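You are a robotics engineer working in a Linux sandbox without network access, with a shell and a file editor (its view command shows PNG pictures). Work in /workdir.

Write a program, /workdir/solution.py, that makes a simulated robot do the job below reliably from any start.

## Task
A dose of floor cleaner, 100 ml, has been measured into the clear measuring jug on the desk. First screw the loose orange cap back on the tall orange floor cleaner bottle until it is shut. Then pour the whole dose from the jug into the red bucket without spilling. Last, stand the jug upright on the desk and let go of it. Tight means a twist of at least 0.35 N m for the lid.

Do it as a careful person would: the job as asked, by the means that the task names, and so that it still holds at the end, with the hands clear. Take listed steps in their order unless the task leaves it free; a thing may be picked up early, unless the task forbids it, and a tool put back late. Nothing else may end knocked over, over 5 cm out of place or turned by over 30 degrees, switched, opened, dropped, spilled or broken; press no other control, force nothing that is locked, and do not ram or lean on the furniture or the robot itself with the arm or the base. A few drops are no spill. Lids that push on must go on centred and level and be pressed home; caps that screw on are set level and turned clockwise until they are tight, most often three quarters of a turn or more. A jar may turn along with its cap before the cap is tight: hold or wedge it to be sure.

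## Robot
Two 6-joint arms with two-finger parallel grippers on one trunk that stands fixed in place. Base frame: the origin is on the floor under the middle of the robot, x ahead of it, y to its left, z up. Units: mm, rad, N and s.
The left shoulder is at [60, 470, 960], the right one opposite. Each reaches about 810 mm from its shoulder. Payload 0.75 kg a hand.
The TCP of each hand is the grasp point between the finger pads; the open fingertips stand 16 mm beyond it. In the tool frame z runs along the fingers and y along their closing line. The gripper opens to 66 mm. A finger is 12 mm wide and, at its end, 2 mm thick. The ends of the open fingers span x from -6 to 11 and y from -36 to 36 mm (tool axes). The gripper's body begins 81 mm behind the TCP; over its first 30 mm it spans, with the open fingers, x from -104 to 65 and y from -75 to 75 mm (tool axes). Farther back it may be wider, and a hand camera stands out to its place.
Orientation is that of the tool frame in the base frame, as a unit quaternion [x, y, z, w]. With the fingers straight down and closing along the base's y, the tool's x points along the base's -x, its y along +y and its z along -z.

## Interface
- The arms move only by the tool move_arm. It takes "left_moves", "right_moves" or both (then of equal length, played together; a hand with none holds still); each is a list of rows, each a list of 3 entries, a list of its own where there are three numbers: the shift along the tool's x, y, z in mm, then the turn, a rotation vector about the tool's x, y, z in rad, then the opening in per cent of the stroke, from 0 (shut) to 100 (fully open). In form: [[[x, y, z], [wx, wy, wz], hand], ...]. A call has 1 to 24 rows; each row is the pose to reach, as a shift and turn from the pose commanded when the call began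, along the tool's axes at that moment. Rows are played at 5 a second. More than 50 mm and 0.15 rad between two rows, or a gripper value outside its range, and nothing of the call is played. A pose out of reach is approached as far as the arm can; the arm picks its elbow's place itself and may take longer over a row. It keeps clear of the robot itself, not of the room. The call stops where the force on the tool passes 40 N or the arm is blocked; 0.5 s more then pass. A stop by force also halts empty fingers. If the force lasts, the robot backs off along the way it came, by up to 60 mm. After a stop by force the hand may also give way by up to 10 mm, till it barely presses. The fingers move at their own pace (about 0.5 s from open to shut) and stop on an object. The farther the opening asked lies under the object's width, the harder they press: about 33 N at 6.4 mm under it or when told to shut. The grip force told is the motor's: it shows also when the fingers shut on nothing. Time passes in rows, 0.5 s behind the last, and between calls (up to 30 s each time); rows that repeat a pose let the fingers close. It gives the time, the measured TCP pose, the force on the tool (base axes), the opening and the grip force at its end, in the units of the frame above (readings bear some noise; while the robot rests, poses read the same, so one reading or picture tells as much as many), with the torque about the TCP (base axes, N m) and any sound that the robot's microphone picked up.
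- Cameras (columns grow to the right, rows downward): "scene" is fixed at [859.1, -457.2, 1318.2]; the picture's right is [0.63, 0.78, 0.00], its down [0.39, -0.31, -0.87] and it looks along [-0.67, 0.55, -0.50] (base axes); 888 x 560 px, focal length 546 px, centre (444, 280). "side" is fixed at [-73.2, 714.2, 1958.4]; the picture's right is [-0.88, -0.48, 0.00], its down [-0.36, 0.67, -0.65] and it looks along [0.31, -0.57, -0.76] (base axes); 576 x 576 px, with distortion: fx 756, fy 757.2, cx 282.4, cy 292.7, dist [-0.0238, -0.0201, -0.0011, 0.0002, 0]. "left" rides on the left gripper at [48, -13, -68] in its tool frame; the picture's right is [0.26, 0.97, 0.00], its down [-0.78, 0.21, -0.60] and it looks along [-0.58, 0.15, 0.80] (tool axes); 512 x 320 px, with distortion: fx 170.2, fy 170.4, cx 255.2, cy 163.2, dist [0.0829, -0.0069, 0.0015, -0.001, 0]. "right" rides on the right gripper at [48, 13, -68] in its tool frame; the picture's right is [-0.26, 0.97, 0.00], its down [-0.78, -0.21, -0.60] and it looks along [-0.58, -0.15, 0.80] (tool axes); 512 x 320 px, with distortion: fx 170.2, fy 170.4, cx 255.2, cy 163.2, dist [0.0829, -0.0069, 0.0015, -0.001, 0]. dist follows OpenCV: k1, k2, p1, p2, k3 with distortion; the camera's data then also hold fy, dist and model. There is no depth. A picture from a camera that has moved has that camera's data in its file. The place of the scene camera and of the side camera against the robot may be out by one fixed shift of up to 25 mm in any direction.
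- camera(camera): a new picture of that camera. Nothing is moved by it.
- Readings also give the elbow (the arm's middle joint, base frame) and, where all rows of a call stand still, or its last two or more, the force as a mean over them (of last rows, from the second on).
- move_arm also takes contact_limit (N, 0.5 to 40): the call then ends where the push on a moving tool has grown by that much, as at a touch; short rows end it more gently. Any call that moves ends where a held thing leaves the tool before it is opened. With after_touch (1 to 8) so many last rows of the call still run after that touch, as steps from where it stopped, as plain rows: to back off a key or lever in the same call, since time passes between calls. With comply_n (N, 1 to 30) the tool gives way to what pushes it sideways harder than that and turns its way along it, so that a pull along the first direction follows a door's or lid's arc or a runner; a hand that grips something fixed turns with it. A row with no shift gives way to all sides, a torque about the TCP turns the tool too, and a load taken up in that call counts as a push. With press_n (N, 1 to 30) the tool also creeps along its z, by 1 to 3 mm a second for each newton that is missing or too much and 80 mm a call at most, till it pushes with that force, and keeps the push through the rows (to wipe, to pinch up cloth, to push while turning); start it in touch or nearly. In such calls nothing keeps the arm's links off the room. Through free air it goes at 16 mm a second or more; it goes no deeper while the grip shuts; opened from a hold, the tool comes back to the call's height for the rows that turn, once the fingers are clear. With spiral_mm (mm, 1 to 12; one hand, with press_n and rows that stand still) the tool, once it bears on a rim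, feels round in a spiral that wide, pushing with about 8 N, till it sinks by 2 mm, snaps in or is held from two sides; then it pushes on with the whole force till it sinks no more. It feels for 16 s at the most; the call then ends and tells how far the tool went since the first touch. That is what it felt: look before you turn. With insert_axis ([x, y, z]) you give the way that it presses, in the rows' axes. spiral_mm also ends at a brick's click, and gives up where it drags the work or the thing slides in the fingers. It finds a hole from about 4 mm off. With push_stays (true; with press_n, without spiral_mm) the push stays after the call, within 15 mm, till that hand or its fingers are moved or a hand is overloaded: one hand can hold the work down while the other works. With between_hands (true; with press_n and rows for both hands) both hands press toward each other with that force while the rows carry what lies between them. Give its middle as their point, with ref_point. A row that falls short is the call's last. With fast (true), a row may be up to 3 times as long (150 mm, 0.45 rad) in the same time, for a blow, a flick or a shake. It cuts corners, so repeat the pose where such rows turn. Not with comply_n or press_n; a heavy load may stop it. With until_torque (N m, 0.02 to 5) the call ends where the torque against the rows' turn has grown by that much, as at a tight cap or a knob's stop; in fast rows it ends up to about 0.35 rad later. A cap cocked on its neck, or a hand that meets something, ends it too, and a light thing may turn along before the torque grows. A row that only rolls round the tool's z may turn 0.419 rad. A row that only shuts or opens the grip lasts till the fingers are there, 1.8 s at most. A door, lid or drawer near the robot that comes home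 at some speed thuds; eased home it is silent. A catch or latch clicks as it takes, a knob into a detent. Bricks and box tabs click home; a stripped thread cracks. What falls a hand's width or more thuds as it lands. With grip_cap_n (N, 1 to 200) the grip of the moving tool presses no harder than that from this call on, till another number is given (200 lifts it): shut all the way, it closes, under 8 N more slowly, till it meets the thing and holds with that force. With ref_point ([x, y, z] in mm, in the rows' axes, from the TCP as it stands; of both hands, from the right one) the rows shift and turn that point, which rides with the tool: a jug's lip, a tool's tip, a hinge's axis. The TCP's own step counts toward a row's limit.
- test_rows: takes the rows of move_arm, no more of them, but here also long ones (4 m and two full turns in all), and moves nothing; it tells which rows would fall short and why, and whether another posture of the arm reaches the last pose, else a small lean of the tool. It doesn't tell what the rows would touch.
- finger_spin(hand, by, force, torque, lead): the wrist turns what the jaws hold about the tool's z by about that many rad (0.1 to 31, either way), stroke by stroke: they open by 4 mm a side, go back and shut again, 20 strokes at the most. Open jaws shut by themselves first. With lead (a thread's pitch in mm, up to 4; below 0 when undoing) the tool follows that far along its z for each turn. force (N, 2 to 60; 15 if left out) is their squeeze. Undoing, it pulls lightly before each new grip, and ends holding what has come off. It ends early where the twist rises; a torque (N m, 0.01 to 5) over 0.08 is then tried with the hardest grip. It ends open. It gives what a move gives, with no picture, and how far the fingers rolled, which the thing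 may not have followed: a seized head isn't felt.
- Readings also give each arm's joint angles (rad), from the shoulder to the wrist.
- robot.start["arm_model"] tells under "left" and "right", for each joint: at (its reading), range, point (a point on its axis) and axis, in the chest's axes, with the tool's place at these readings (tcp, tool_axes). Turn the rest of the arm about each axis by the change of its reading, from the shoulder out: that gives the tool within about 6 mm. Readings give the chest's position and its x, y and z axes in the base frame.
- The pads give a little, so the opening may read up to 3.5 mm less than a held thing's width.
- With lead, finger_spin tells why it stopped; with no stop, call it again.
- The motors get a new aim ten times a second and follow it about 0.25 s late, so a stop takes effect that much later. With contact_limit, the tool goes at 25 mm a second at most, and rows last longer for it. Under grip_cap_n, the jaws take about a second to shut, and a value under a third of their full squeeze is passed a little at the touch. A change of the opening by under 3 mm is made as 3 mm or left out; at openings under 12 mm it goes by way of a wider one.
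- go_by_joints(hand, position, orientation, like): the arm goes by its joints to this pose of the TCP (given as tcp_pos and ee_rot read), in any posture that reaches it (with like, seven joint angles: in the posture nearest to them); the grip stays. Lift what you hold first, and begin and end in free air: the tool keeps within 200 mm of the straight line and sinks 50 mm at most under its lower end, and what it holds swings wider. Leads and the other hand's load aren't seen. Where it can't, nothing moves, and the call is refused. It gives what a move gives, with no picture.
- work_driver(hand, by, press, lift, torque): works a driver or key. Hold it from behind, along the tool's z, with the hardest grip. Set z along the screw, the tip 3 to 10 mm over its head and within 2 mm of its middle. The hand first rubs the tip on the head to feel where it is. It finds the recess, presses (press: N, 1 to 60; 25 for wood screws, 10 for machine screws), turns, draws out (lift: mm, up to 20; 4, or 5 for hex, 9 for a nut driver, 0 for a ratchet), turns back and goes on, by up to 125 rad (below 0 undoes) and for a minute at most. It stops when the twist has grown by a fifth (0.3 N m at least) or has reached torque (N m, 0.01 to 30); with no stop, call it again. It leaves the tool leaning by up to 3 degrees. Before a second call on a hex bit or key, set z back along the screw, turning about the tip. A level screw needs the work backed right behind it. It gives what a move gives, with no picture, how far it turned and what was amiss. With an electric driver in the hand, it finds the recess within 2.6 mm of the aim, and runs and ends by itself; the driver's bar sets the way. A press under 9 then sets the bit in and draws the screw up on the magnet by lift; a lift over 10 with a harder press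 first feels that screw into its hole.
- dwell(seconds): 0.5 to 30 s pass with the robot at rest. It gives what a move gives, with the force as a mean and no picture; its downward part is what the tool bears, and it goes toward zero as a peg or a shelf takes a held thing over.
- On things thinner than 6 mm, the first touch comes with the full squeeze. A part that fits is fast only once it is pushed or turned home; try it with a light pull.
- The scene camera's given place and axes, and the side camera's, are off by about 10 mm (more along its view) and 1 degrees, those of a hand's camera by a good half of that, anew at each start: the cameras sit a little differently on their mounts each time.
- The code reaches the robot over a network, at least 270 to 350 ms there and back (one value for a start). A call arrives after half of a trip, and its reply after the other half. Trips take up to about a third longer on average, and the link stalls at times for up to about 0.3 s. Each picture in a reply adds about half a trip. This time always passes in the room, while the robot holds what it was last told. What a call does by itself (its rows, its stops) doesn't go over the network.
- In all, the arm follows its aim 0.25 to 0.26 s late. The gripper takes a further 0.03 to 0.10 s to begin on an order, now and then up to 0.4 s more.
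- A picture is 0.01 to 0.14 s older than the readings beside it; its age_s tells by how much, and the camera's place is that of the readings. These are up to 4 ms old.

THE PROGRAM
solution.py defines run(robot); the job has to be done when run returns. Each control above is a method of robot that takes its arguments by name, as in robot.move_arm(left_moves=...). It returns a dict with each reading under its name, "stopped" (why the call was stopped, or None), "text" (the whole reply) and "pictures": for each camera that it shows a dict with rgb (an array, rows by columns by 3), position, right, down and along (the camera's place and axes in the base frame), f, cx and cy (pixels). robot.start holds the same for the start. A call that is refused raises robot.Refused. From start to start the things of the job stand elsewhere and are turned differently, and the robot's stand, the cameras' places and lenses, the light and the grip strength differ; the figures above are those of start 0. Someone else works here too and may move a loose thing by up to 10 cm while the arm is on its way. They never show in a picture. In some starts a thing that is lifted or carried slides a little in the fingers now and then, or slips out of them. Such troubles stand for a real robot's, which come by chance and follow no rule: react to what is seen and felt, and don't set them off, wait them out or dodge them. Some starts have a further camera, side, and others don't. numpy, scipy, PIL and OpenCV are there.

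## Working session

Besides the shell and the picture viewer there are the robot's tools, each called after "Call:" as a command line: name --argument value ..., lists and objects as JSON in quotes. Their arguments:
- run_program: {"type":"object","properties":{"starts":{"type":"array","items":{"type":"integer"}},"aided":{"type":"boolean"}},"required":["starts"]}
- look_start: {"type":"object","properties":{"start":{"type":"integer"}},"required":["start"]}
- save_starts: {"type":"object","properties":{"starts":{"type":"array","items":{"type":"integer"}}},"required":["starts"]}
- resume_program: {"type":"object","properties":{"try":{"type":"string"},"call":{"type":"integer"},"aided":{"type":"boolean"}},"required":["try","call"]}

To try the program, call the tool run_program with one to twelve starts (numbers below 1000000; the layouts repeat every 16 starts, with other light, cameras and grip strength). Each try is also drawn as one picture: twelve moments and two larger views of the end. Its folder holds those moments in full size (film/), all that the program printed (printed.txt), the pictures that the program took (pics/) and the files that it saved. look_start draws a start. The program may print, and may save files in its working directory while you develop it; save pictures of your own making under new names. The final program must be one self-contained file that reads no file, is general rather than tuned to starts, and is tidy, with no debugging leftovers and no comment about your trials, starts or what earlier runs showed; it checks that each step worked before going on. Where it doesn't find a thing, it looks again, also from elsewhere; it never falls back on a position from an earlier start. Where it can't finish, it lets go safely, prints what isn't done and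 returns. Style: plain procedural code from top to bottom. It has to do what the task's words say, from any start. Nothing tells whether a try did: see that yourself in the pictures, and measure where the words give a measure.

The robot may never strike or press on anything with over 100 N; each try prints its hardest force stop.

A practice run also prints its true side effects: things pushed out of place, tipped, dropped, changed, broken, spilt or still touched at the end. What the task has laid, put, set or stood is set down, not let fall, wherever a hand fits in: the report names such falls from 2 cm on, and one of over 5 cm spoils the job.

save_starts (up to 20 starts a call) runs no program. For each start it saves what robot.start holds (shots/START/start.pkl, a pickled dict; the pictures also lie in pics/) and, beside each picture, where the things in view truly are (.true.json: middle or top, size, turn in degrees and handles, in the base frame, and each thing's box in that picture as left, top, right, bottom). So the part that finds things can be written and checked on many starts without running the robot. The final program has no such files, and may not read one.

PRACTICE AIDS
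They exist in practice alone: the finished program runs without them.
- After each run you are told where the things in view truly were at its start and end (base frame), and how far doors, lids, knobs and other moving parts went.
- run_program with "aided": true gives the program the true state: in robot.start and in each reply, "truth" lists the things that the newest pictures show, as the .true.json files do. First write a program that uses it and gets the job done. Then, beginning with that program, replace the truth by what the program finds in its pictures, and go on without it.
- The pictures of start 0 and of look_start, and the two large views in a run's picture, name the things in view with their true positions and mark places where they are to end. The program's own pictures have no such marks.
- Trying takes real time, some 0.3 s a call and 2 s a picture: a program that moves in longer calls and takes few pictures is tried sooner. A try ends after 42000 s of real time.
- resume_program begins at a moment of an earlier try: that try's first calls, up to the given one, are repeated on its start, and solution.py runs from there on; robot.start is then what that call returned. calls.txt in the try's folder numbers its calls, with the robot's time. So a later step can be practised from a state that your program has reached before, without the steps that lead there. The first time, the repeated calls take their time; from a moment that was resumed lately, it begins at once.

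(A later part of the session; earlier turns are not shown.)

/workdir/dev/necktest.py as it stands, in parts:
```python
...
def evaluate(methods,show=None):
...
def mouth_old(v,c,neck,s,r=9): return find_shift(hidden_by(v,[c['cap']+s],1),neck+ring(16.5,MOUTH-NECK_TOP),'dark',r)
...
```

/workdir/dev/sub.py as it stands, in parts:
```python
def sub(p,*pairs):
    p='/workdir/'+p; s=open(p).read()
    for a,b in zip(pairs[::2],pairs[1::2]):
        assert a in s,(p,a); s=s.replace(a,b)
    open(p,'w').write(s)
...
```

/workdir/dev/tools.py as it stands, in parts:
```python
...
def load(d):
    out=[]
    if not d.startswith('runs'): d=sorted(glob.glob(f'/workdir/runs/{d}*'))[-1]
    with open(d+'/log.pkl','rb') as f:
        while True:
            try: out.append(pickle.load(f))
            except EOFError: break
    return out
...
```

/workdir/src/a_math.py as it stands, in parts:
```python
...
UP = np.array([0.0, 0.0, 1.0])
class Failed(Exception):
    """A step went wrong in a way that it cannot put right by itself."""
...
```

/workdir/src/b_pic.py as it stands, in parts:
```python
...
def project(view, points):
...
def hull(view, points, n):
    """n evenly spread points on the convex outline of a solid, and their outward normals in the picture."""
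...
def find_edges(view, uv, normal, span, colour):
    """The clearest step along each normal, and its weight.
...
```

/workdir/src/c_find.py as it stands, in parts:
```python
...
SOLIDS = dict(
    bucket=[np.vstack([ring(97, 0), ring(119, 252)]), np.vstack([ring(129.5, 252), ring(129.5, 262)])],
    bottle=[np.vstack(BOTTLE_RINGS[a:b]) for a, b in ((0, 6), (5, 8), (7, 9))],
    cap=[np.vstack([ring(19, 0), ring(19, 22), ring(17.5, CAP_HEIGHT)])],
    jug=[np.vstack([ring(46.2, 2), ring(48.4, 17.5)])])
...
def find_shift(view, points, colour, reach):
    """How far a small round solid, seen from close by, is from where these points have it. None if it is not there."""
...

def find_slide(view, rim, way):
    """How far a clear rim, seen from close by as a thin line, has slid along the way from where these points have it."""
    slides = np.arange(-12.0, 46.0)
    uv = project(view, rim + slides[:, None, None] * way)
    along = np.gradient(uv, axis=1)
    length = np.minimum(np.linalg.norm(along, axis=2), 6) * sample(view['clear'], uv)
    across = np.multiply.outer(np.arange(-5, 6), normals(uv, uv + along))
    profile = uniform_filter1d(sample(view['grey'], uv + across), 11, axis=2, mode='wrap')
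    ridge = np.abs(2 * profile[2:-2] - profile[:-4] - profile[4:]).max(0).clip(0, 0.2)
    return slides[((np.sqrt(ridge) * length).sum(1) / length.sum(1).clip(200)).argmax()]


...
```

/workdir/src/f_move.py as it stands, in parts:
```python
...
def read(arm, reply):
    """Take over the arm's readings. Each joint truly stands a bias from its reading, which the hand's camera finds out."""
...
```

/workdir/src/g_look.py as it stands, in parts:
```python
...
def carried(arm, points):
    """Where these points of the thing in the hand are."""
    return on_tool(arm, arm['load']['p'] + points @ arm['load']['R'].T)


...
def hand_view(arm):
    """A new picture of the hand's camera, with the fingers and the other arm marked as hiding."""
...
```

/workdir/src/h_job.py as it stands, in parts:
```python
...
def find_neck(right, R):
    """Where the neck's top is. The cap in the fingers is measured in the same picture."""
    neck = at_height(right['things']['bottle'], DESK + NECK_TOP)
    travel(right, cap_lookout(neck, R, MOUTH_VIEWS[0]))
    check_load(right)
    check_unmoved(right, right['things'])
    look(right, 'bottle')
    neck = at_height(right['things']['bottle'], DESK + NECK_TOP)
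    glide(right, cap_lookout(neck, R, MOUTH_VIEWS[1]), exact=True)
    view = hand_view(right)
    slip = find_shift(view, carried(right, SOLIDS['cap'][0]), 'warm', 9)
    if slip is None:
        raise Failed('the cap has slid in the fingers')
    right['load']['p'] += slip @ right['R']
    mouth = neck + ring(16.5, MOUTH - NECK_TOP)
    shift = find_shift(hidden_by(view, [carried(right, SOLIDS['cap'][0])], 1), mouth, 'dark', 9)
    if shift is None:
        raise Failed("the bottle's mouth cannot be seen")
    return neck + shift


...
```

```bash
cd /workdir; cat dev/necktest.py; cat dev/sub.py; cat dev/build.sh; cat dev/log.py dev/wrap.py
```

```text
exec(open('/workdir/dev/env.py').read())
CS=[pickle.load(open(f,'rb')) for f in sorted(glob.glob('/workdir/dev/necks/*.pkl'))]
def evaluate(methods,show=None):
    ims=[]; E={m:[] for m in methods}
    for c in CS:
        v=view_of(c); Rl=c['aR']@c['load']['R']; cap0=c['ap']+c['aR']@c['load']['p']+Rl@(12*UP); neck=at_height(c['things']['bottle'],DESK+NECK_TOP)
        true=at_height(c['bottle'],978)-c['lid']; o='%-14s'%(c['run'][7:].replace('start',''))
        for m,f in methods.items():
            s,d=f(v,c,neck); e=(neck+d-cap0-s-true)@c['aR'] if s is not None and d is not None else np.full(3,99.); E[m].append(e)
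            o+=' | %s %s'%(m,str(e.round().astype(int).tolist()).replace(' ',''))
            if m==show and e[0]!=99:
                im=big(v['image'].astype(np.uint8)[30:270,160:400],1.5); draw(im,project(v,neck+d+ring(16.5,MOUTH-NECK_TOP)[::2]),1.5,off=(160,30),dots=True); draw(im,project(v,hull(v,c['cap']+s,50)[0]),1.5,(255,0,255),off=(160,30),dots=True); ims.append(im)
        print(o)
    for m in E: e=np.array(E[m]); print(m,'median',np.median(e,0).round(1),'sd',e.std(0).round(1))
    if ims: sheet(ims[-16:],4)
Z=np.zeros(3)
def cap_old(v,c): return find_shift(v,c['cap'],'warm',9)
def mouth_old(v,c,neck,s,r=9): return find_shift(hidden_by(v,[c['cap']+s],1),neck+ring(16.5,MOUTH-NECK_TOP),'dark',r)
if __name__=='__main__':
    evaluate(dict(none=lambda v,c,n:(Z,Z),cap=lambda v,c,n:(cap_old(v,c),Z),both=lambda v,c,n:(s:=cap_old(v,c),mouth_old(v,c,n,s))),'both')
def sub(p,*pairs):
    p='/workdir/'+p; s=open(p).read()
    for a,b in zip(pairs[::2],pairs[1::2]):
        assert a in s,(p,a); s=s.replace(a,b)
    open(p,'w').write(s)
def between(p,a,b,new):
    p='/workdir/'+p; s=open(p).read(); i=s.index(a); j=s.index(b,i) if b else len(s); open(p,'w').write(s[:i]+new+s[j:])
#!/bin/sh
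cd /workdir && cat $(for f in src/*.py; do echo $f; done) "$@" > solution.py && python3 -m py_compile solution.py && rm -rf __pycache__
import pickle
class Log:
    def __init__(self, robot):
        self.r = robot; self.start = robot.start; self.Refused = robot.Refused; self.n = 0; self.last = robot.start
        self.f = open('log.pkl', 'wb'); pickle.dump(('start', {}, robot.start), self.f)
    def __getattr__(self, name):
        fn = getattr(self.r, name)
        def call(**kw):
            try: out = fn(**kw)
            except self.Refused as e: pickle.dump(('refused', kw, str(e)), self.f); self.n += 1; raise
            self.n += 1
            if name != 'camera': self.last = out
            if name != 'camera' and (out.get('stopped') and 'torque grew' not in out['stopped'] or 'out of reach' in out['text']): print(' !%d' % self.n, (out.get('stopped') or ': reach').split(': ')[1][:22], end=';')
            pickle.dump((name, kw, out), self.f); self.f.flush()
            return out
        return call
_run, _feel, _blue, _stroke, _hook, _grasp = run, feel_down, check_jug, stroke, hook_cap, grasp
AH = []
def tru(arm):
    return {t['name'].split()[-1]: t for t in arm['robot'].last.get('truth') or []}
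def hook_cap(right, R, ahead, neck):
    AH[:] = [ahead]; ok = _hook(right, R, ahead, neck); AH.clear(); print(' hook', ok, '#%d' % right['robot'].n); return ok
def feel_down(arm, lowest):
    r = _feel(arm, lowest); o = ' f%s%.0f' % ('' if r else '-no', arm['p'][2] - lowest)
    if AH and 'truth' in arm['robot'].start:
        T = {t['name'].split()[-1]: t for t in arm['robot'].r.camera(camera='right').get('truth') or []}
        if 'lid' in T and 'bottle' in T:
            c = np.array(T['lid']['centre']); d = c - T['bottle']['centre']
            o += ' u%.0f s%.0f z%.0f t%d' % (d @ AH[0], d @ np.cross(UP, AH[0]), c[2], T['lid'].get('tilt', -1))
    print(o, end=';'); return r
def check_jug(left):
    b = _blue(left); print(' %d/%.2f' % b, end=''); return b
def stroke(right, rest, turn):
    r = _stroke(right, rest, turn); print(' %.2f%s' % (r[0], '!' * r[1]), end=''); return r
def grasp(arm, name, width):
    try: _grasp(arm, name, width)
    finally: print(' %s#%d w%.1f' % (name, arm['robot'].n, arm['width']), end=';')
def run(robot): _run(Log(robot))
```

```bash
cd /workdir; cat dev/env.py; cat dev/trace.py; cat dev/twist.py
```

```text
import sys; sys.path.insert(0,'/workdir/dev')
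from tools import *
import time
for _f in sorted(glob.glob('/workdir/src/*.py')): exec(compile(open(_f).read(),_f,'exec'))
def shot(st):
    S=pickle.load(open(f'/workdir/shots/{st}/start.pkl','rb')); T={}
    for f in glob.glob(f'/workdir/shots/{st}/pics/*.true.json'):
        for t in json.load(open(f))['things']: T[t['name']]=t
    return S,spots_of(T.values())
def spots_of(ts):
    o={}
    for t in ts:
        k={'cleaner bottle':'bottle','measuring jug':'jug','bucket':'bucket','lid':'cap'}.get(t['name'])
        if k:
            o[k]=np.r_[t['centre'][:2],np.radians(t['yaw'])]
            if k=='jug': o[k][2]+=np.pi; o[k][:2]+=14.7*toward(o[k][2])[:2]
    return o
def overlay(view,fix,spots,s=1,box=None):
    v=placed(view,fix); im=view['image'].astype(np.uint8); off=(0,0)
    if box is not None: im=im[box[1]:box[3],box[0]:box[2]]; off=box[:2]
    im=big(im,s)
    for n,sp in spots.items():
        for pts,nr,c in edge_model(v,n,sp):
            uv=project(v,standing(pts,sp)); draw(im,uv[sample(view['clear'],uv)>.5][::2],s,off=off,dots=True)
    return im

CAPS={0:(320,-230),1:(320,-180),2:(370,-130),3:(320,-180),4:(370,-130),5:(320,-180),6:(270,-230),7:(320,-130),8:(320,-130),9:(270,-230),10:(320,-180),11:(320,-180),12:(370,-180),13:(270,-230),14:(320,-130),15:(320,-180)}
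def layout(st):
    T=shot(st)[1]; T['cap']=np.r_[CAPS[st],0.]; return T
class Fake:
    def __init__(s,L): s.start=L[0][2]; s.pic=None
    def camera(s,camera): return s.pic
def replay(run):
    """yields (i, camera name, arm (or right), truth spots) at each camera call, with arms read up to there"""
    L=load(run); rb=Fake(L); A=dict(zip(SIDE,make_arms(rb)))
    for i,(n,kw,o) in enumerate(L):
        if n=='camera':
            rb.pic=o; yield i,kw['camera'],A.get(kw['camera'],A['right']),spots_of(o.get('truth') or [])
        else:
            for a in A.values(): read(a,o)
def moves(run,a=0,b=None):
    for i,(n,kw,o) in list(enumerate(load(run)))[a:b]:
        if n=='camera': print(i,'cam',kw['camera'])
        else:
            h='left' if 'left_moves' in kw or kw.get('hand')=='left' else 'right'
            print(i,n[:4],h,o[h+'_tcp_pos'],'F',o[h+'_force'],'Tz',o[h+'_wrist_torque'][2],'w',o[h+'_gripper_width'],(o['stopped'] or '')[:40])

class Replayer:
    """a robot that answers with the logged replies, in order"""
    class Refused(Exception): pass
    def __init__(s,run): s.L=load(run); s.start=s.L[0][2]; s.n=0; s.last=s.start
    def __getattr__(s,name):
        def call(**kw):
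            s.n+=1
            if s.n<len(s.L) and s.L[s.n][0]=='refused': raise s.Refused(s.L[s.n][2])
            if s.n>=len(s.L) or s.L[s.n][0]!=name: raise StopIteration(f'diverged at {s.n} {name}')
            return s.L[s.n][2]
        return call
def cases(pat='*'):
    for f in sorted(glob.glob(f'/workdir/dev/cases/{pat}.pkl')): yield from pickle.load(open(f,'rb'))
def view_of(c): return dict(make_view(c['pic']),p=c['p'],R=c['R'],clear=c['clear'].astype(np.float32))
def story(run,a=0,b=None,what=('lid','cleaner bottle')):
    for i,(n,kw,o) in list(enumerate(load(run)))[a:b]:
        if n=='refused': print(i,'refused',o[:80]); continue
        T={t['name']:t for t in o.get('truth') or []}
        s=' '.join('%s %s y%s t%s'%(w.split()[-1][:3],str(np.round(T[w]['centre']).astype(int).tolist()).replace(' ',''),T[w].get('yaw'),T[w].get('tilt')) for w in what if w in T)
        if n=='camera': print(i,'cam',kw['camera'][0],s); continue
        h='left' if 'left_moves' in kw or kw.get('hand')=='left' else 'right'
        print(i,h[0].upper()+str(len(kw.get(h+'_moves',[]))),*[str(np.round(o[h+k]).astype(int).tolist()).replace(' ','') for k in ('_tcp_pos','_force')],'q2 %.2f'%o[h+'_joint angles'][3],'w%.0f'%o[h+'_gripper_width'],'STOP' if o['stopped'] else '',s)
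# usage: trace.py RUN 'python code' : replays a run through its own code (NEW=1: current src) after exec-ing the hook code
exec(open('/workdir/dev/env.py').read())
RUN=sys.argv[1].rstrip('/')
if not os.environ.get('NEW'): exec(open(RUN+'/solution.py').read().split('import pickle\n')[0])
RB=Replayer(RUN)
def T():
    for n,kw,o in RB.L[RB.n::-1]:
        if n!='refused' and o.get('truth'): 
            t=spots_of(o['truth']); t['shut']=t.get('bottle'); return t
def looks(a=0,b=1e9,show=False):
    global look,find_things
    _l,_f=look,find_things
    def find_things(view,known,wanted,doubt):
        r=_f(view,known,wanted,doubt); LAST[:]=[view,known,r]; return r
    def look(arm,needed=None,wanted=(),adrift=1.0):
        try: return _l(arm,needed,wanted,adrift)
        finally:
            view,known,(f,_,s)=LAST; t=T()
            if a<=RB.n<=b:
                print(RB.n,arm['hand'][0],needed or '','fix',f[:3].round().astype(int),(f[3:]*1e3).round().astype(int),'b',(arm['bias']*1e3).round().astype(int),' '.join(n[:3]+(str((arm['things'][n]-t[n])[:2].round().astype(int)) if t.get(n) is not None else '')+('%.2f'%wrap(arm['things'][n][2]-t[n][2]) if n=='jug' and n in t else '') for n in s))
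                im=overlay(view,f,s); w=placed(view,f)
                for n in known:
                    if n not in s: draw(im,project(w,outline(w,solid(n,known[n]),30)[0]),1,(255,0,255),dots=True)
                cv2.putText(im,str(RB.n),(4,310),0,.7,(255,255,0),2); IMS.append(im)
            if RB.n>=b: raise StopIteration('past')
LAST=[]; IMS=[]
exec(sys.argv[2])
import io,contextlib
try: run(RB)
except (StopIteration,RuntimeError) as e: print('end:',e)
if IMS: sheet(IMS[-12:],3)
exec(open('/workdir/dev/env.py').read())
for run in sys.argv[1:]:
    L=load(run); out=[]; rel=None
    for i,(n,kw,o) in enumerate(L):
        if n in('refused','camera','start') or 'until_torque' not in kw: continue
        def tr(o):
            T={t['name']:t for t in o.get('truth') or []}
            return (T['lid']['yaw'],T['cleaner bottle']['yaw'],T['lid']['centre'][2]) if 'lid' in T and 'cleaner bottle' in T else (np.nan,)*3
        p=L[i-1][2]; a,b=tr(p),tr(o)
        if not out:
            az=np.degrees(heading(Rotation.from_quat(p['left_ee_rot']).as_matrix()[:,2])); out.append('F%.0f ask %.0f'%(p['left_grip_force'],(az-a[1]+90)%180-90))
        out.append('| L%.0f>%.0f R%.0f>%.0f hand %.2f cap %.2f bot %.2f%s z%.0f'%(p['left_gripper_width'],o['left_gripper_width'],p['right_gripper_width'],o['right_gripper_width'],o['right_joint angles'][6]-p['right_joint angles'][6],-wrap(np.radians(b[0]-a[0]-b[1]+a[1])),-wrap(np.radians(b[1]-a[1])),'!' if o['stopped'] else '',b[2]))
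    print(run[5:],' '.join(out))
```

```bash
cd /workdir; cat > /tmp/e.py <<'EOF'
exec(open('/workdir/dev/sub.py').read())
sub('src/c_find.py','''def find_slide(view, rim, way):''','''def find_cap_slide(view, points, way):
    """How far the cap, seen from close by, has slid along the way from where these points have it."""
    slides, match = np.arange(-4.0, 17.0), []
    for slide in slides:
        rim, normal = hull(view, points + slide * way, 72)
        edge, weight = find_edges(view, project(view, rim), normal, 4, 'warm')
        match.append(np.mean(weight * np.exp(-np.sum((edge - project(view, rim)) ** 2, 1) / 4)) - 0.004 * abs(slide))
    return slides[np.argmax(match)]


def find_rim_slide(view, rim, way):''')
sub('src/h_job.py','''    view = hand_view(right)
    slip = find_shift(view, carried(right, SOLIDS['cap'][0]), 'warm', 9)
    if slip is None:
        raise Failed('the cap has slid in the fingers')
    right['load']['p'] += slip @ right['R']
''','''    view, load = hand_view(right), right['load']
    slide = find_cap_slide(view, carried(right, SOLIDS['cap'][0]), -right['R'] @ load['R'] @ UP)
    if slide > 9:
        raise Failed('the cap has slid too far in the fingers')
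    load['p'] -= slide * load['R'] @ UP
''','find_slide(view','find_rim_slide(view')
EOF
python3 /tmp/e.py
cat > /tmp/t.py <<'EOF'
exec(open('/workdir/dev/necktest.py').read().split("if __name__")[0])
def capn(v,c):
    down=-c['aR']@c['load']['R']@UP
    s=find_cap_slide(v,c['cap'],down); print(s,end=' '); return s*down
evaluate(dict(none=lambda v,c,n:(Z,mouth_old(v,c,n,Z)),new=lambda v,c,n:(s:=capn(v,c),mouth_old(v,c,n,s))),'new')
EOF
python3 /tmp/t.py
```

```text
1.0 4_11           | none [1,-1,3] | new [1,-1,2]
2.0 4_2            | none [-1,0,0] | new [0,0,-2]
0.0 4_2            | none [-2,0,0] | new [-2,0,0]
1.0 4_2            | none [0,-1,0] | new [0,-1,-1]
0.0 4_6            | none [1,2,-3] | new [1,2,-3]
0.0 4_7            | none [1,-1,2] | new [1,-1,2]
-3.0 4_8            | none [-1,0,1] | new [0,0,4]
0.0 4_9            | none [1,2,0] | new [1,2,0]
-1.0 5_0            | none [1,3,0] | new [1,3,1]
-1.0 5_10           | none [-1,1,3] | new [-1,1,4]
0.0 5_12           | none [0,1,1] | new [0,1,1]
-1.0 5_13           | none [0,1,0] | new [0,1,1]
1.0 5_14           | none [2,2,2] | new [1,2,1]
-1.0 5_25           | none [0,0,1] | new [0,0,2]
-1.0 5_6            | none [-1,-1,2] | new [-1,-1,3]
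none median [-0.1  0.4  1.3] sd [0.9 1.2 1.4]
new median [0.3 0.4 1.3] sd [0.8 1.2 1.9]
```

```bash
cd /workdir; rm -rf dev/src_ctx8; cp -r src dev/src_ctx8; dev/build.sh dev/log.py dev/wrap.py; wc -l solution.py
```

```text
1480 solution.py
```

Call:
run_program --starts '[6,14,15,8,2,1]' --aided true

```text
start 6: the program ran to its end; ended at 619 s after 320 calls; force stops 0; side effects: none; picture: runs/036_start6/film.png
truly, at the start (base frame, mm): cleaner bottle middle [424.0, -141.0, 854.0], turned -47.0 degrees; measuring jug middle [302.0, -101.0, 802.0], turned -180.0 degrees; bucket middle [372.0, 221.0, 862.0], turned 180.0 degrees; office desk top [350.0, 30.0, 730.0], turned -90.0 degrees; bucket handle middle [373.0, 345.0, 968.0], turned to 93.0 degrees (shut 93.0, open -93.0); keyboard save key middle [385.0, -472.0, 746.0], slid to -0.0 (shut 0.0, open 2.0); keyboard print key middle [381.0, -524.0, 746.0], slid to -0.0 (shut 0.0, open 2.0); keyboard space key middle [388.0, -420.0, 746.0], slid to -0.0 (shut 0.0, open 2.0); keyboard v key middle [411.0, -470.0, 746.0], slid to -0.0 (shut 0.0, open 2.0); keyboard b key middle [410.0, -489.0, 746.0], slid to -0.0 (shut 0.0, open 2.0); keyboard c key middle [412.0, -451.0, 746.0], slid to -0.0 (shut 0.0, open 2.0); keyboard n key middle [408.0, -508.0, 746.0], slid to -0.0 (shut 0.0, open 2.0); keyboard x key middle [414.0, -432.0, 746.0], slid to -0.0 (shut 0.0, open 2.0); keyboard m key middle [407.0, -527.0, 746.0], slid to -0.0 (shut 0.0, open 2.0); keyboard z key middle [415.0, -413.0, 746.0], slid to -0.0 (shut 0.0, open 2.0); keyboard g key middle [429.0, -486.0, 746.0], slid to -0.0 (shut 0.0, open 2.0)
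truly, at the end (base frame, mm): cleaner bottle middle [414.0, -167.0, 854.0], turned -21.0 degrees; measuring jug middle [312.0, -26.0, 802.0], turned -178.0 degrees; bucket middle [372.0, 221.0, 862.0], turned 180.0 degrees; office desk top [350.0, 30.0, 730.0], turned -90.0 degrees; bucket handle middle [373.0, 345.0, 968.0], turned to 93.0 degrees (shut 93.0, open -93.0); lid middle [414.0, -167.0, 970.0], turned -108.0 degrees
truly, parts that move: bucket handle turns from 93 (shut) to -93 (open) degrees: 93 at the start, 93 to 93 on the way, 93 at the end; keyboard save key slides from 0 (shut) to 2 (open) mm: -0 at the start, -0 to -0 on the way, -0 at the end; keyboard print key slides from 0 (shut) to 2 (open) mm: -0 at the start, -0 to -0 on the way, -0 at the end; keyboard space key slides from 0 (shut) to 2 (open) mm: -0 at the start, -0 to -0 on the way, -0 at the end; keyboard v key slides from 0 (shut) to 2 (open) mm: -0 at the start, -0 to -0 on the way, -0 at the end; keyboard b key slides from 0 (shut) to 2 (open) mm: -0 at the start, -0 to -0 on the way, -0 at the end; keyboard c key slides from 0 (shut) to 2 (open) mm: -0 at the start, -0 to -0 on the way, -0 at the end; keyboard n key slides from 0 (shut) to 2 (open) mm: -0 at the start, -0 to -0 on the way, -0 at the end
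 jug#27 w3.5; f12; bottle#83 w33.0; f12; cap#126 w38.5; f15 u16 s1 z986 t26; f10 u-0 s3 z973 t1; hook True #166
 2.39 2.36 0.20! jug#259 w4.8; -2/0.39 -5/0.42 -3/0.43 23/0.62 20/0.55 7/0.15 f11;The cap is tight, the dose is in the bucket and the jug stands on the desk.

start 14: the program ran to its end; ended at 828 s after 481 calls; force stops 0; side effects: none; picture: runs/036_start14/film.png
truly, at the start (base frame, mm): cleaner bottle middle [447.0, -66.0, 854.0], turned 139.0 degrees; measuring jug middle [345.0, 90.0, 802.0], turned 180.0 degrees; bucket middle [406.0, 298.0, 862.0], turned -87.0 degrees; office desk top [400.0, 130.0, 730.0], turned -90.0 degrees; bucket handle middle [282.0, 292.0, 968.0], turned to 93.0 degrees (shut 93.0, open -93.0); keyboard mail key middle [428.0, -476.0, 746.0], slid to -0.0 (shut 0.0, open 2.0); printer power key middle [607.0, 60.0, 922.0], slid to -0.0 (shut 0.0, open 2.0); keyboard print key middle [431.0, -424.0, 746.0], slid to -0.0 (shut 0.0, open 2.0); keyboard enter key middle [453.0, -484.0, 746.0], slid to -0.0 (shut 0.0, open 2.0); keyboard back key middle [455.0, -456.0, 746.0], slid to -0.0 (shut 0.0, open 2.0); keyboard m key middle [457.0, -427.0, 746.0], slid to -0.0 (shut 0.0, open 2.0); keyboard save key middle [435.0, -372.0, 746.0], slid to -0.0 (shut 0.0, open 2.0); keyboard n key middle [458.0, -408.0, 746.0], slid to -0.0 (shut 0.0, open 2.0); printer copy key middle [607.0, 24.0, 922.0], slid to -0.0 (shut 0.0, open 2.0); keyboard l key middle [474.0, -462.0, 746.0], slid to -0.0 (shut 0.0, open 2.0); keyboard k key middle [475.0, -443.0, 746.0], slid to -0.0 (shut 0.0, open 2.0)
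truly, at the end (base frame, mm): cleaner bottle middle [443.0, -69.0, 854.0], turned 155.0 degrees; measuring jug middle [345.0, 85.0, 802.0], turned -173.0 degrees; bucket middle [406.0, 298.0, 862.0], turned -87.0 degrees; office desk top [400.0, 130.0, 730.0], turned -90.0 degrees; bucket handle middle [282.0, 292.0, 968.0], turned to 93.0 degrees (shut 93.0, open -93.0)
truly, parts that move: bucket handle turns from 93 (shut) to -93 (open) degrees: 93 at the start, 93 to 93 on the way, 93 at the end; keyboard mail key slides from 0 (shut) to 2 (open) mm: -0 at the start, -0 to -0 on the way, -0 at the end; printer power key slides from 0 (shut) to 2 (open) mm: -0 at the start, -0 to -0 on the way, -0 at the end; keyboard print key slides from 0 (shut) to 2 (open) mm: -0 at the start, -0 to -0 on the way, -0 at the end; keyboard enter key slides from 0 (shut) to 2 (open) mm: -0 at the start, -0 to -0 on the way, -0 at the end; keyboard back key slides from 0 (shut) to 2 (open) mm: -0 at the start, -0 to -0 on the way, -0 at the end; keyboard m key slides from 0 (shut) to 2 (open) mm: -0 at the start, -0 to -0 on the way, -0 at the end; keyboard save key slides from 0 (shut) to 2 (open) mm: -0 at the start, -0 to -0 on the way, -0 at the end
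 bottle#22 w32.8; f13; cap#72 w38.2; f14 u18 s2 z986 t26; f9 u1 s1 z973 t1; hook True #116
 2.39 2.28! 0.05!Trouble in pouring the dose: the jug is not where it was.
 jug#243 w3.6; 23/0.86 30/0.83Trouble in pouring the dose: the jug has slid too far in the fingers.
 f12; jug#311 w3.6; 32/0.85 31/0.84Trouble in pouring the dose: the jug has slid too far in the fingers.
 f12; jug#376 w3.8; 31/0.95 32/0.92Trouble in pouring the dose: the jug has slid too far in the fingers.
 f12; jug#444 w3.8; 29/0.91 38/0.94Trouble in pouring the dose: the jug has slid too far in the fingers.
 f23;Not done: pouring the dose; standing the jug on the desk

start 15: the program ran to its end; ended at 473 s after 273 calls; force stops 0; side effects: none; picture: runs/036_start15/film.png
truly, at the start (base frame, mm): cleaner bottle middle [413.0, -154.0, 854.0], turned 56.0 degrees; measuring jug middle [345.0, 40.0, 802.0], turned 180.0 degrees; bucket middle [400.0, 240.0, 862.0], turned -90.0 degrees; office desk top [400.0, 80.0, 730.0], turned -90.0 degrees; bucket handle middle [276.0, 240.0, 968.0], turned to 93.0 degrees (shut 93.0, open -93.0); keyboard print key middle [431.0, -474.0, 746.0], slid to -0.0 (shut 0.0, open 2.0); keyboard mail key middle [428.0, -526.0, 746.0], slid to -0.0 (shut 0.0, open 2.0); keyboard save key middle [435.0, -422.0, 746.0], slid to -0.0 (shut 0.0, open 2.0); keyboard m key middle [457.0, -477.0, 746.0], slid to -0.0 (shut 0.0, open 2.0); keyboard n key middle [458.0, -458.0, 746.0], slid to -0.0 (shut 0.0, open 2.0); keyboard back key middle [455.0, -506.0, 746.0], slid to -0.0 (shut 0.0, open 2.0); keyboard b key middle [460.0, -439.0, 746.0], slid to -0.0 (shut 0.0, open 2.0); keyboard enter key middle [453.0, -534.0, 746.0], slid to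 -0.0 (shut 0.0, open 2.0); keyboard v key middle [461.0, -420.0, 746.0], slid to -0.0 (shut 0.0, open 2.0); keyboard space key middle [438.0, -370.0, 746.0], slid to -0.0 (shut 0.0, open 2.0); keyboard j key middle [476.0, -474.0, 746.0], slid to -0.0 (shut 0.0, open 2.0)
truly, at the end (base frame, mm): cleaner bottle middle [424.0, -145.0, 854.0], turned -33.0 degrees; measuring jug middle [354.0, 36.0, 802.0], turned 176.0 degrees; bucket middle [400.0, 240.0, 862.0], turned -90.0 degrees; office desk top [400.0, 80.0, 730.0], turned -90.0 degrees; bucket handle middle [276.0, 240.0, 968.0], turned to 93.0 degrees (shut 93.0, open -93.0); lid middle [424.0, -145.0, 970.0], turned -39.0 degrees
truly, parts that move: bucket handle turns from 93 (shut) to -93 (open) degrees: 93 at the start, 93 to 93 on the way, 93 at the end; keyboard print key slides from 0 (shut) to 2 (open) mm: -0 at the start, -0 to -0 on the way, -0 at the end; keyboard mail key slides from 0 (shut) to 2 (open) mm: -0 at the start, -0 to -0 on the way, -0 at the end; keyboard save key slides from 0 (shut) to 2 (open) mm: -0 at the start, -0 to -0 on the way, -0 at the end; keyboard m key slides from 0 (shut) to 2 (open) mm: -0 at the start, -0 to -0 on the way, -0 at the end; keyboard n key slides from 0 (shut) to 2 (open) mm: -0 at the start, -0 to -0 on the way, -0 at the end; keyboard back key slides from 0 (shut) to 2 (open) mm: -0 at the start, -0 to -0 on the way, -0 at the end; keyboard b key slides from 0 (shut) to 2 (open) mm: -0 at the start, -0 to -0 on the way, -0 at the end
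 bottle#22 w32.6; f12; cap#66 w38.5; f15 u18 s-2 z986 t26; f9 u0 s-1 z973 t1; hook True #107
 2.39 2.31! 0.06! jug#207 w3.7; -3/0.72 -4/0.75 -4/0.81 -4/0.69 -4/0.49 -4/0.42 f12;The cap is tight, the dose is in the bucket and the jug stands on the desk.

start 8: the program ran to its end; ended at 518 s after 279 calls; force stops 0; side effects: none; picture: runs/036_start8/film.png
truly, at the start (base frame, mm): cleaner bottle middle [438.0, -85.0, 854.0], turned -111.0 degrees; measuring jug middle [345.0, 90.0, 802.0], turned 180.0 degrees; bucket middle [396.0, 310.0, 862.0], turned -97.0 degrees; office desk top [400.0, 130.0, 730.0], turned -90.0 degrees; bucket handle middle [273.0, 325.0, 968.0], turned to 93.0 degrees (shut 93.0, open -93.0); keyboard mail key middle [428.0, -476.0, 746.0], slid to -0.0 (shut 0.0, open 2.0); keyboard print key middle [431.0, -424.0, 746.0], slid to -0.0 (shut 0.0, open 2.0); keyboard enter key middle [453.0, -484.0, 746.0], slid to -0.0 (shut 0.0, open 2.0); keyboard back key middle [455.0, -456.0, 746.0], slid to -0.0 (shut 0.0, open 2.0); keyboard m key middle [457.0, -427.0, 746.0], slid to -0.0 (shut 0.0, open 2.0); printer power key middle [607.0, 60.0, 922.0], slid to -0.0 (shut 0.0, open 2.0); keyboard save key middle [435.0, -372.0, 746.0], slid to -0.0 (shut 0.0, open 2.0); keyboard n key middle [458.0, -408.0, 746.0], slid to -0.0 (shut 0.0, open 2.0); keyboard l key middle [474.0, -462.0, 746.0], slid to -0.0 (shut 0.0, open 2.0); keyboard k key middle [475.0, -443.0, 746.0], slid to -0.0 (shut 0.0, open 2.0); keyboard b key middle [460.0, -389.0, 746.0], slid to -0.0 (shut 0.0, open 2.0)
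truly, at the end (base frame, mm): cleaner bottle middle [441.0, -87.0, 854.0], turned 153.0 degrees; measuring jug middle [349.0, 87.0, 802.0], turned 174.0 degrees; bucket middle [396.0, 310.0, 862.0], turned -97.0 degrees; office desk top [400.0, 130.0, 730.0], turned -90.0 degrees; bucket handle middle [273.0, 325.0, 968.0], turned to 93.0 degrees (shut 93.0, open -93.0)
truly, parts that move: bucket handle turns from 93 (shut) to -93 (open) degrees: 93 at the start, 93 to 93 on the way, 93 at the end; keyboard mail key slides from 0 (shut) to 2 (open) mm: -0 at the start, -0 to -0 on the way, -0 at the end; keyboard print key slides from 0 (shut) to 2 (open) mm: -0 at the start, -0 to -0 on the way, -0 at the end; keyboard enter key slides from 0 (shut) to 2 (open) mm: -0 at the start, -0 to -0 on the way, -0 at the end; keyboard back key slides from 0 (shut) to 2 (open) mm: -0 at the start, -0 to -0 on the way, -0 at the end; keyboard m key slides from 0 (shut) to 2 (open) mm: -0 at the start, -0 to -0 on the way, -0 at the end; printer power key slides from 0 (shut) to 2 (open) mm: -0 at the start, -0 to -0 on the way, -0 at the end; keyboard save key slides from 0 (shut) to 2 (open) mm: -0 at the start, -0 to -0 on the way, -0 at the end
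 bottle#22 w32.9; f14; cap#67 w38.5; f13 u18 s1 z985 t25; f10 u1 s-0 z973 t1; hook True #115
 2.39 2.36 0.28! jug#213 w3.6; 0/0.57 -2/0.60 -3/0.65 -1/0.57 -2/0.39 -2/0.34 f12;The cap is tight, the dose is in the bucket and the jug stands on the desk.

start 2: the program ran to its end; ended at 520 s after 283 calls; force stops 4, the hardest at 40 N; side effects: none; picture: runs/036_start2/film.png
truly, at the start (base frame, mm): cleaner bottle middle [465.0, -48.0, 854.0], turned 180.0 degrees; measuring jug middle [429.0, 66.0, 802.0], turned 4.0 degrees; bucket middle [450.0, 290.0, 862.0], turned -90.0 degrees; office desk top [450.0, 130.0, 730.0], turned -90.0 degrees; bucket handle middle [326.0, 290.0, 968.0], turned to 93.0 degrees (shut 93.0, open -93.0); keyboard mail key middle [478.0, -476.0, 746.0], slid to -0.0 (shut 0.0, open 2.0)
truly, at the end (base frame, mm): cleaner bottle middle [463.0, -92.0, 854.0], turned 164.0 degrees; measuring jug middle [437.0, 71.0, 802.0], turned -1.0 degrees; bucket middle [450.0, 290.0, 862.0], turned -90.0 degrees; office desk top [450.0, 130.0, 730.0], turned -90.0 degrees; bucket handle middle [326.0, 290.0, 968.0], turned to 93.0 degrees (shut 93.0, open -93.0)
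truly, parts that move: bucket handle turns from 93 (shut) to -93 (open) degrees: 93 at the start, 93 to 93 on the way, 93 at the end; keyboard mail key slides from 0 (shut) to 2 (open) mm: -0 at the start, -0 to -0 on the way, -0 at the end; printer scan key slides from 0 (shut) to 2 (open) mm: -0 at the start, -0 to -0 on the way, -0 at the end; printer copy key slides from 0 (shut) to 2 (open) mm: -0 at the start, -0 to -0 on the way, -0 at the end; keyboard space key slides from 0 (shut) to 2 (open) mm: -0 at the start, -0 to -0 on the way, -0 at the end; printer power key slides from 0 (shut) to 2 (open) mm: -0 at the start, -0 to -0 on the way, -0 at the end; keyboard z key slides from 0 (shut) to 2 (open) mm: -0 at the start, -0 to -0 on the way, -0 at the end; ink hatch turns from 0 (shut) to 95 (open) degrees: -0 at the start, -0 to -0 on the way, -0 at the end
 bottle#25 w33.3; !27 the force on the tool ; !31 the force on the tool ; !32 the force on the tool ; f13; cap#74 w37.4; f1 u23 s5 z985 t25; f10 u-0 s3 z973 t2; hook True #125
 2.39 2.39 1.70! 0.11! !193 the force on the tool ; jug#226 w3.6; -8/0.70 -3/0.71 -3/0.78 -9/0.77 -2/0.54 -2/0.34 f12;The cap is tight, the dose is in the bucket and the jug stands on the desk.

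start 1: the program ran to its end; ended at 753 s after 467 calls; force stops 0; side effects: none; picture: runs/036_start1/film.png
truly, at the start (base frame, mm): cleaner bottle middle [357.0, -79.0, 854.0], turned 162.0 degrees; measuring jug middle [345.0, 40.0, 802.0], turned 180.0 degrees; bucket middle [414.0, 252.0, 862.0], turned -179.0 degrees; office desk top [400.0, 80.0, 730.0], turned -90.0 degrees; bucket handle middle [411.0, 376.0, 968.0], turned to 93.0 degrees (shut 93.0, open -93.0); keyboard print key middle [431.0, -474.0, 746.0], slid to -0.0 (shut 0.0, open 2.0); keyboard mail key middle [428.0, -526.0, 746.0], slid to -0.0 (shut 0.0, open 2.0); keyboard save key middle [435.0, -422.0, 746.0], slid to -0.0 (shut 0.0, open 2.0); keyboard m key middle [457.0, -477.0, 746.0], slid to -0.0 (shut 0.0, open 2.0); keyboard n key middle [458.0, -458.0, 746.0], slid to -0.0 (shut 0.0, open 2.0); keyboard back key middle [455.0, -506.0, 746.0], slid to -0.0 (shut 0.0, open 2.0); keyboard b key middle [460.0, -439.0, 746.0], slid to -0.0 (shut 0.0, open 2.0); keyboard enter key middle [453.0, -534.0, 746.0], slid to -0.0 (shut 0.0, open 2.0); keyboard v key middle [461.0, -420.0, 746.0], slid to -0.0 (shut 0.0, open 2.0); keyboard space key middle [438.0, -370.0, 746.0], slid to -0.0 (shut 0.0, open 2.0); keyboard c key middle [462.0, -401.0, 746.0], slid to -0.0 (shut 0.0, open 2.0)
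truly, at the end (base frame, mm): cleaner bottle middle [355.0, -76.0, 854.0], turned 162.0 degrees; measuring jug middle [345.0, 22.0, 802.0], turned 153.0 degrees; bucket middle [414.0, 252.0, 862.0], turned -179.0 degrees; office desk top [400.0, 80.0, 730.0], turned -90.0 degrees; bucket handle middle [411.0, 376.0, 968.0], turned to 93.0 degrees (shut 93.0, open -93.0); lid middle [355.0, -76.0, 970.0], turned -84.0 degrees
truly, parts that move: bucket handle turns from 93 (shut) to -93 (open) degrees: 93 at the start, 93 to 93 on the way, 93 at the end; keyboard print key slides from 0 (shut) to 2 (open) mm: -0 at the start, -0 to -0 on the way, -0 at the end; keyboard mail key slides from 0 (shut) to 2 (open) mm: -0 at the start, -0 to -0 on the way, -0 at the end; keyboard save key slides from 0 (shut) to 2 (open) mm: -0 at the start, -0 to -0 on the way, -0 at the end; keyboard m key slides from 0 (shut) to 2 (open) mm: -0 at the start, -0 to -0 on the way, -0 at the end; keyboard n key slides from 0 (shut) to 2 (open) mm: -0 at the start, -0 to -0 on the way, -0 at the end; keyboard back key slides from 0 (shut) to 2 (open) mm: -0 at the start, -0 to -0 on the way, -0 at the end; keyboard b key slides from 0 (shut) to 2 (open) mm: -0 at the start, -0 to -0 on the way, -0 at the end
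 cap#24 w38.2; f12 u14 s1 z986 t26; f9 u1 s1 z973 t0; hook True #75
 2.39 2.35 0.17! jug#165 w4.6; 25/0.49 28/0.48Trouble in pouring the dose: the jug has slid too far in the fingers.
 f12; jug#231 w4.6; 31/0.43 28/0.46Trouble in pouring the dose: the jug has slid too far in the fingers.
 f12; jug#295 w4.6; 29/0.50 30/0.46Trouble in pouring the dose: the jug has slid too far in the fingers.
 f13; jug#359 w4.4; 28/0.50 29/0.49Trouble in pouring the dose: the jug has slid too far in the fingers.
 f12; jug#425 w4.6; 25/0.48 27/0.46Trouble in pouring the dose: the jug has slid too far in the fingers.
 f12;Not done: pouring the dose; standing the jug on the desk
```

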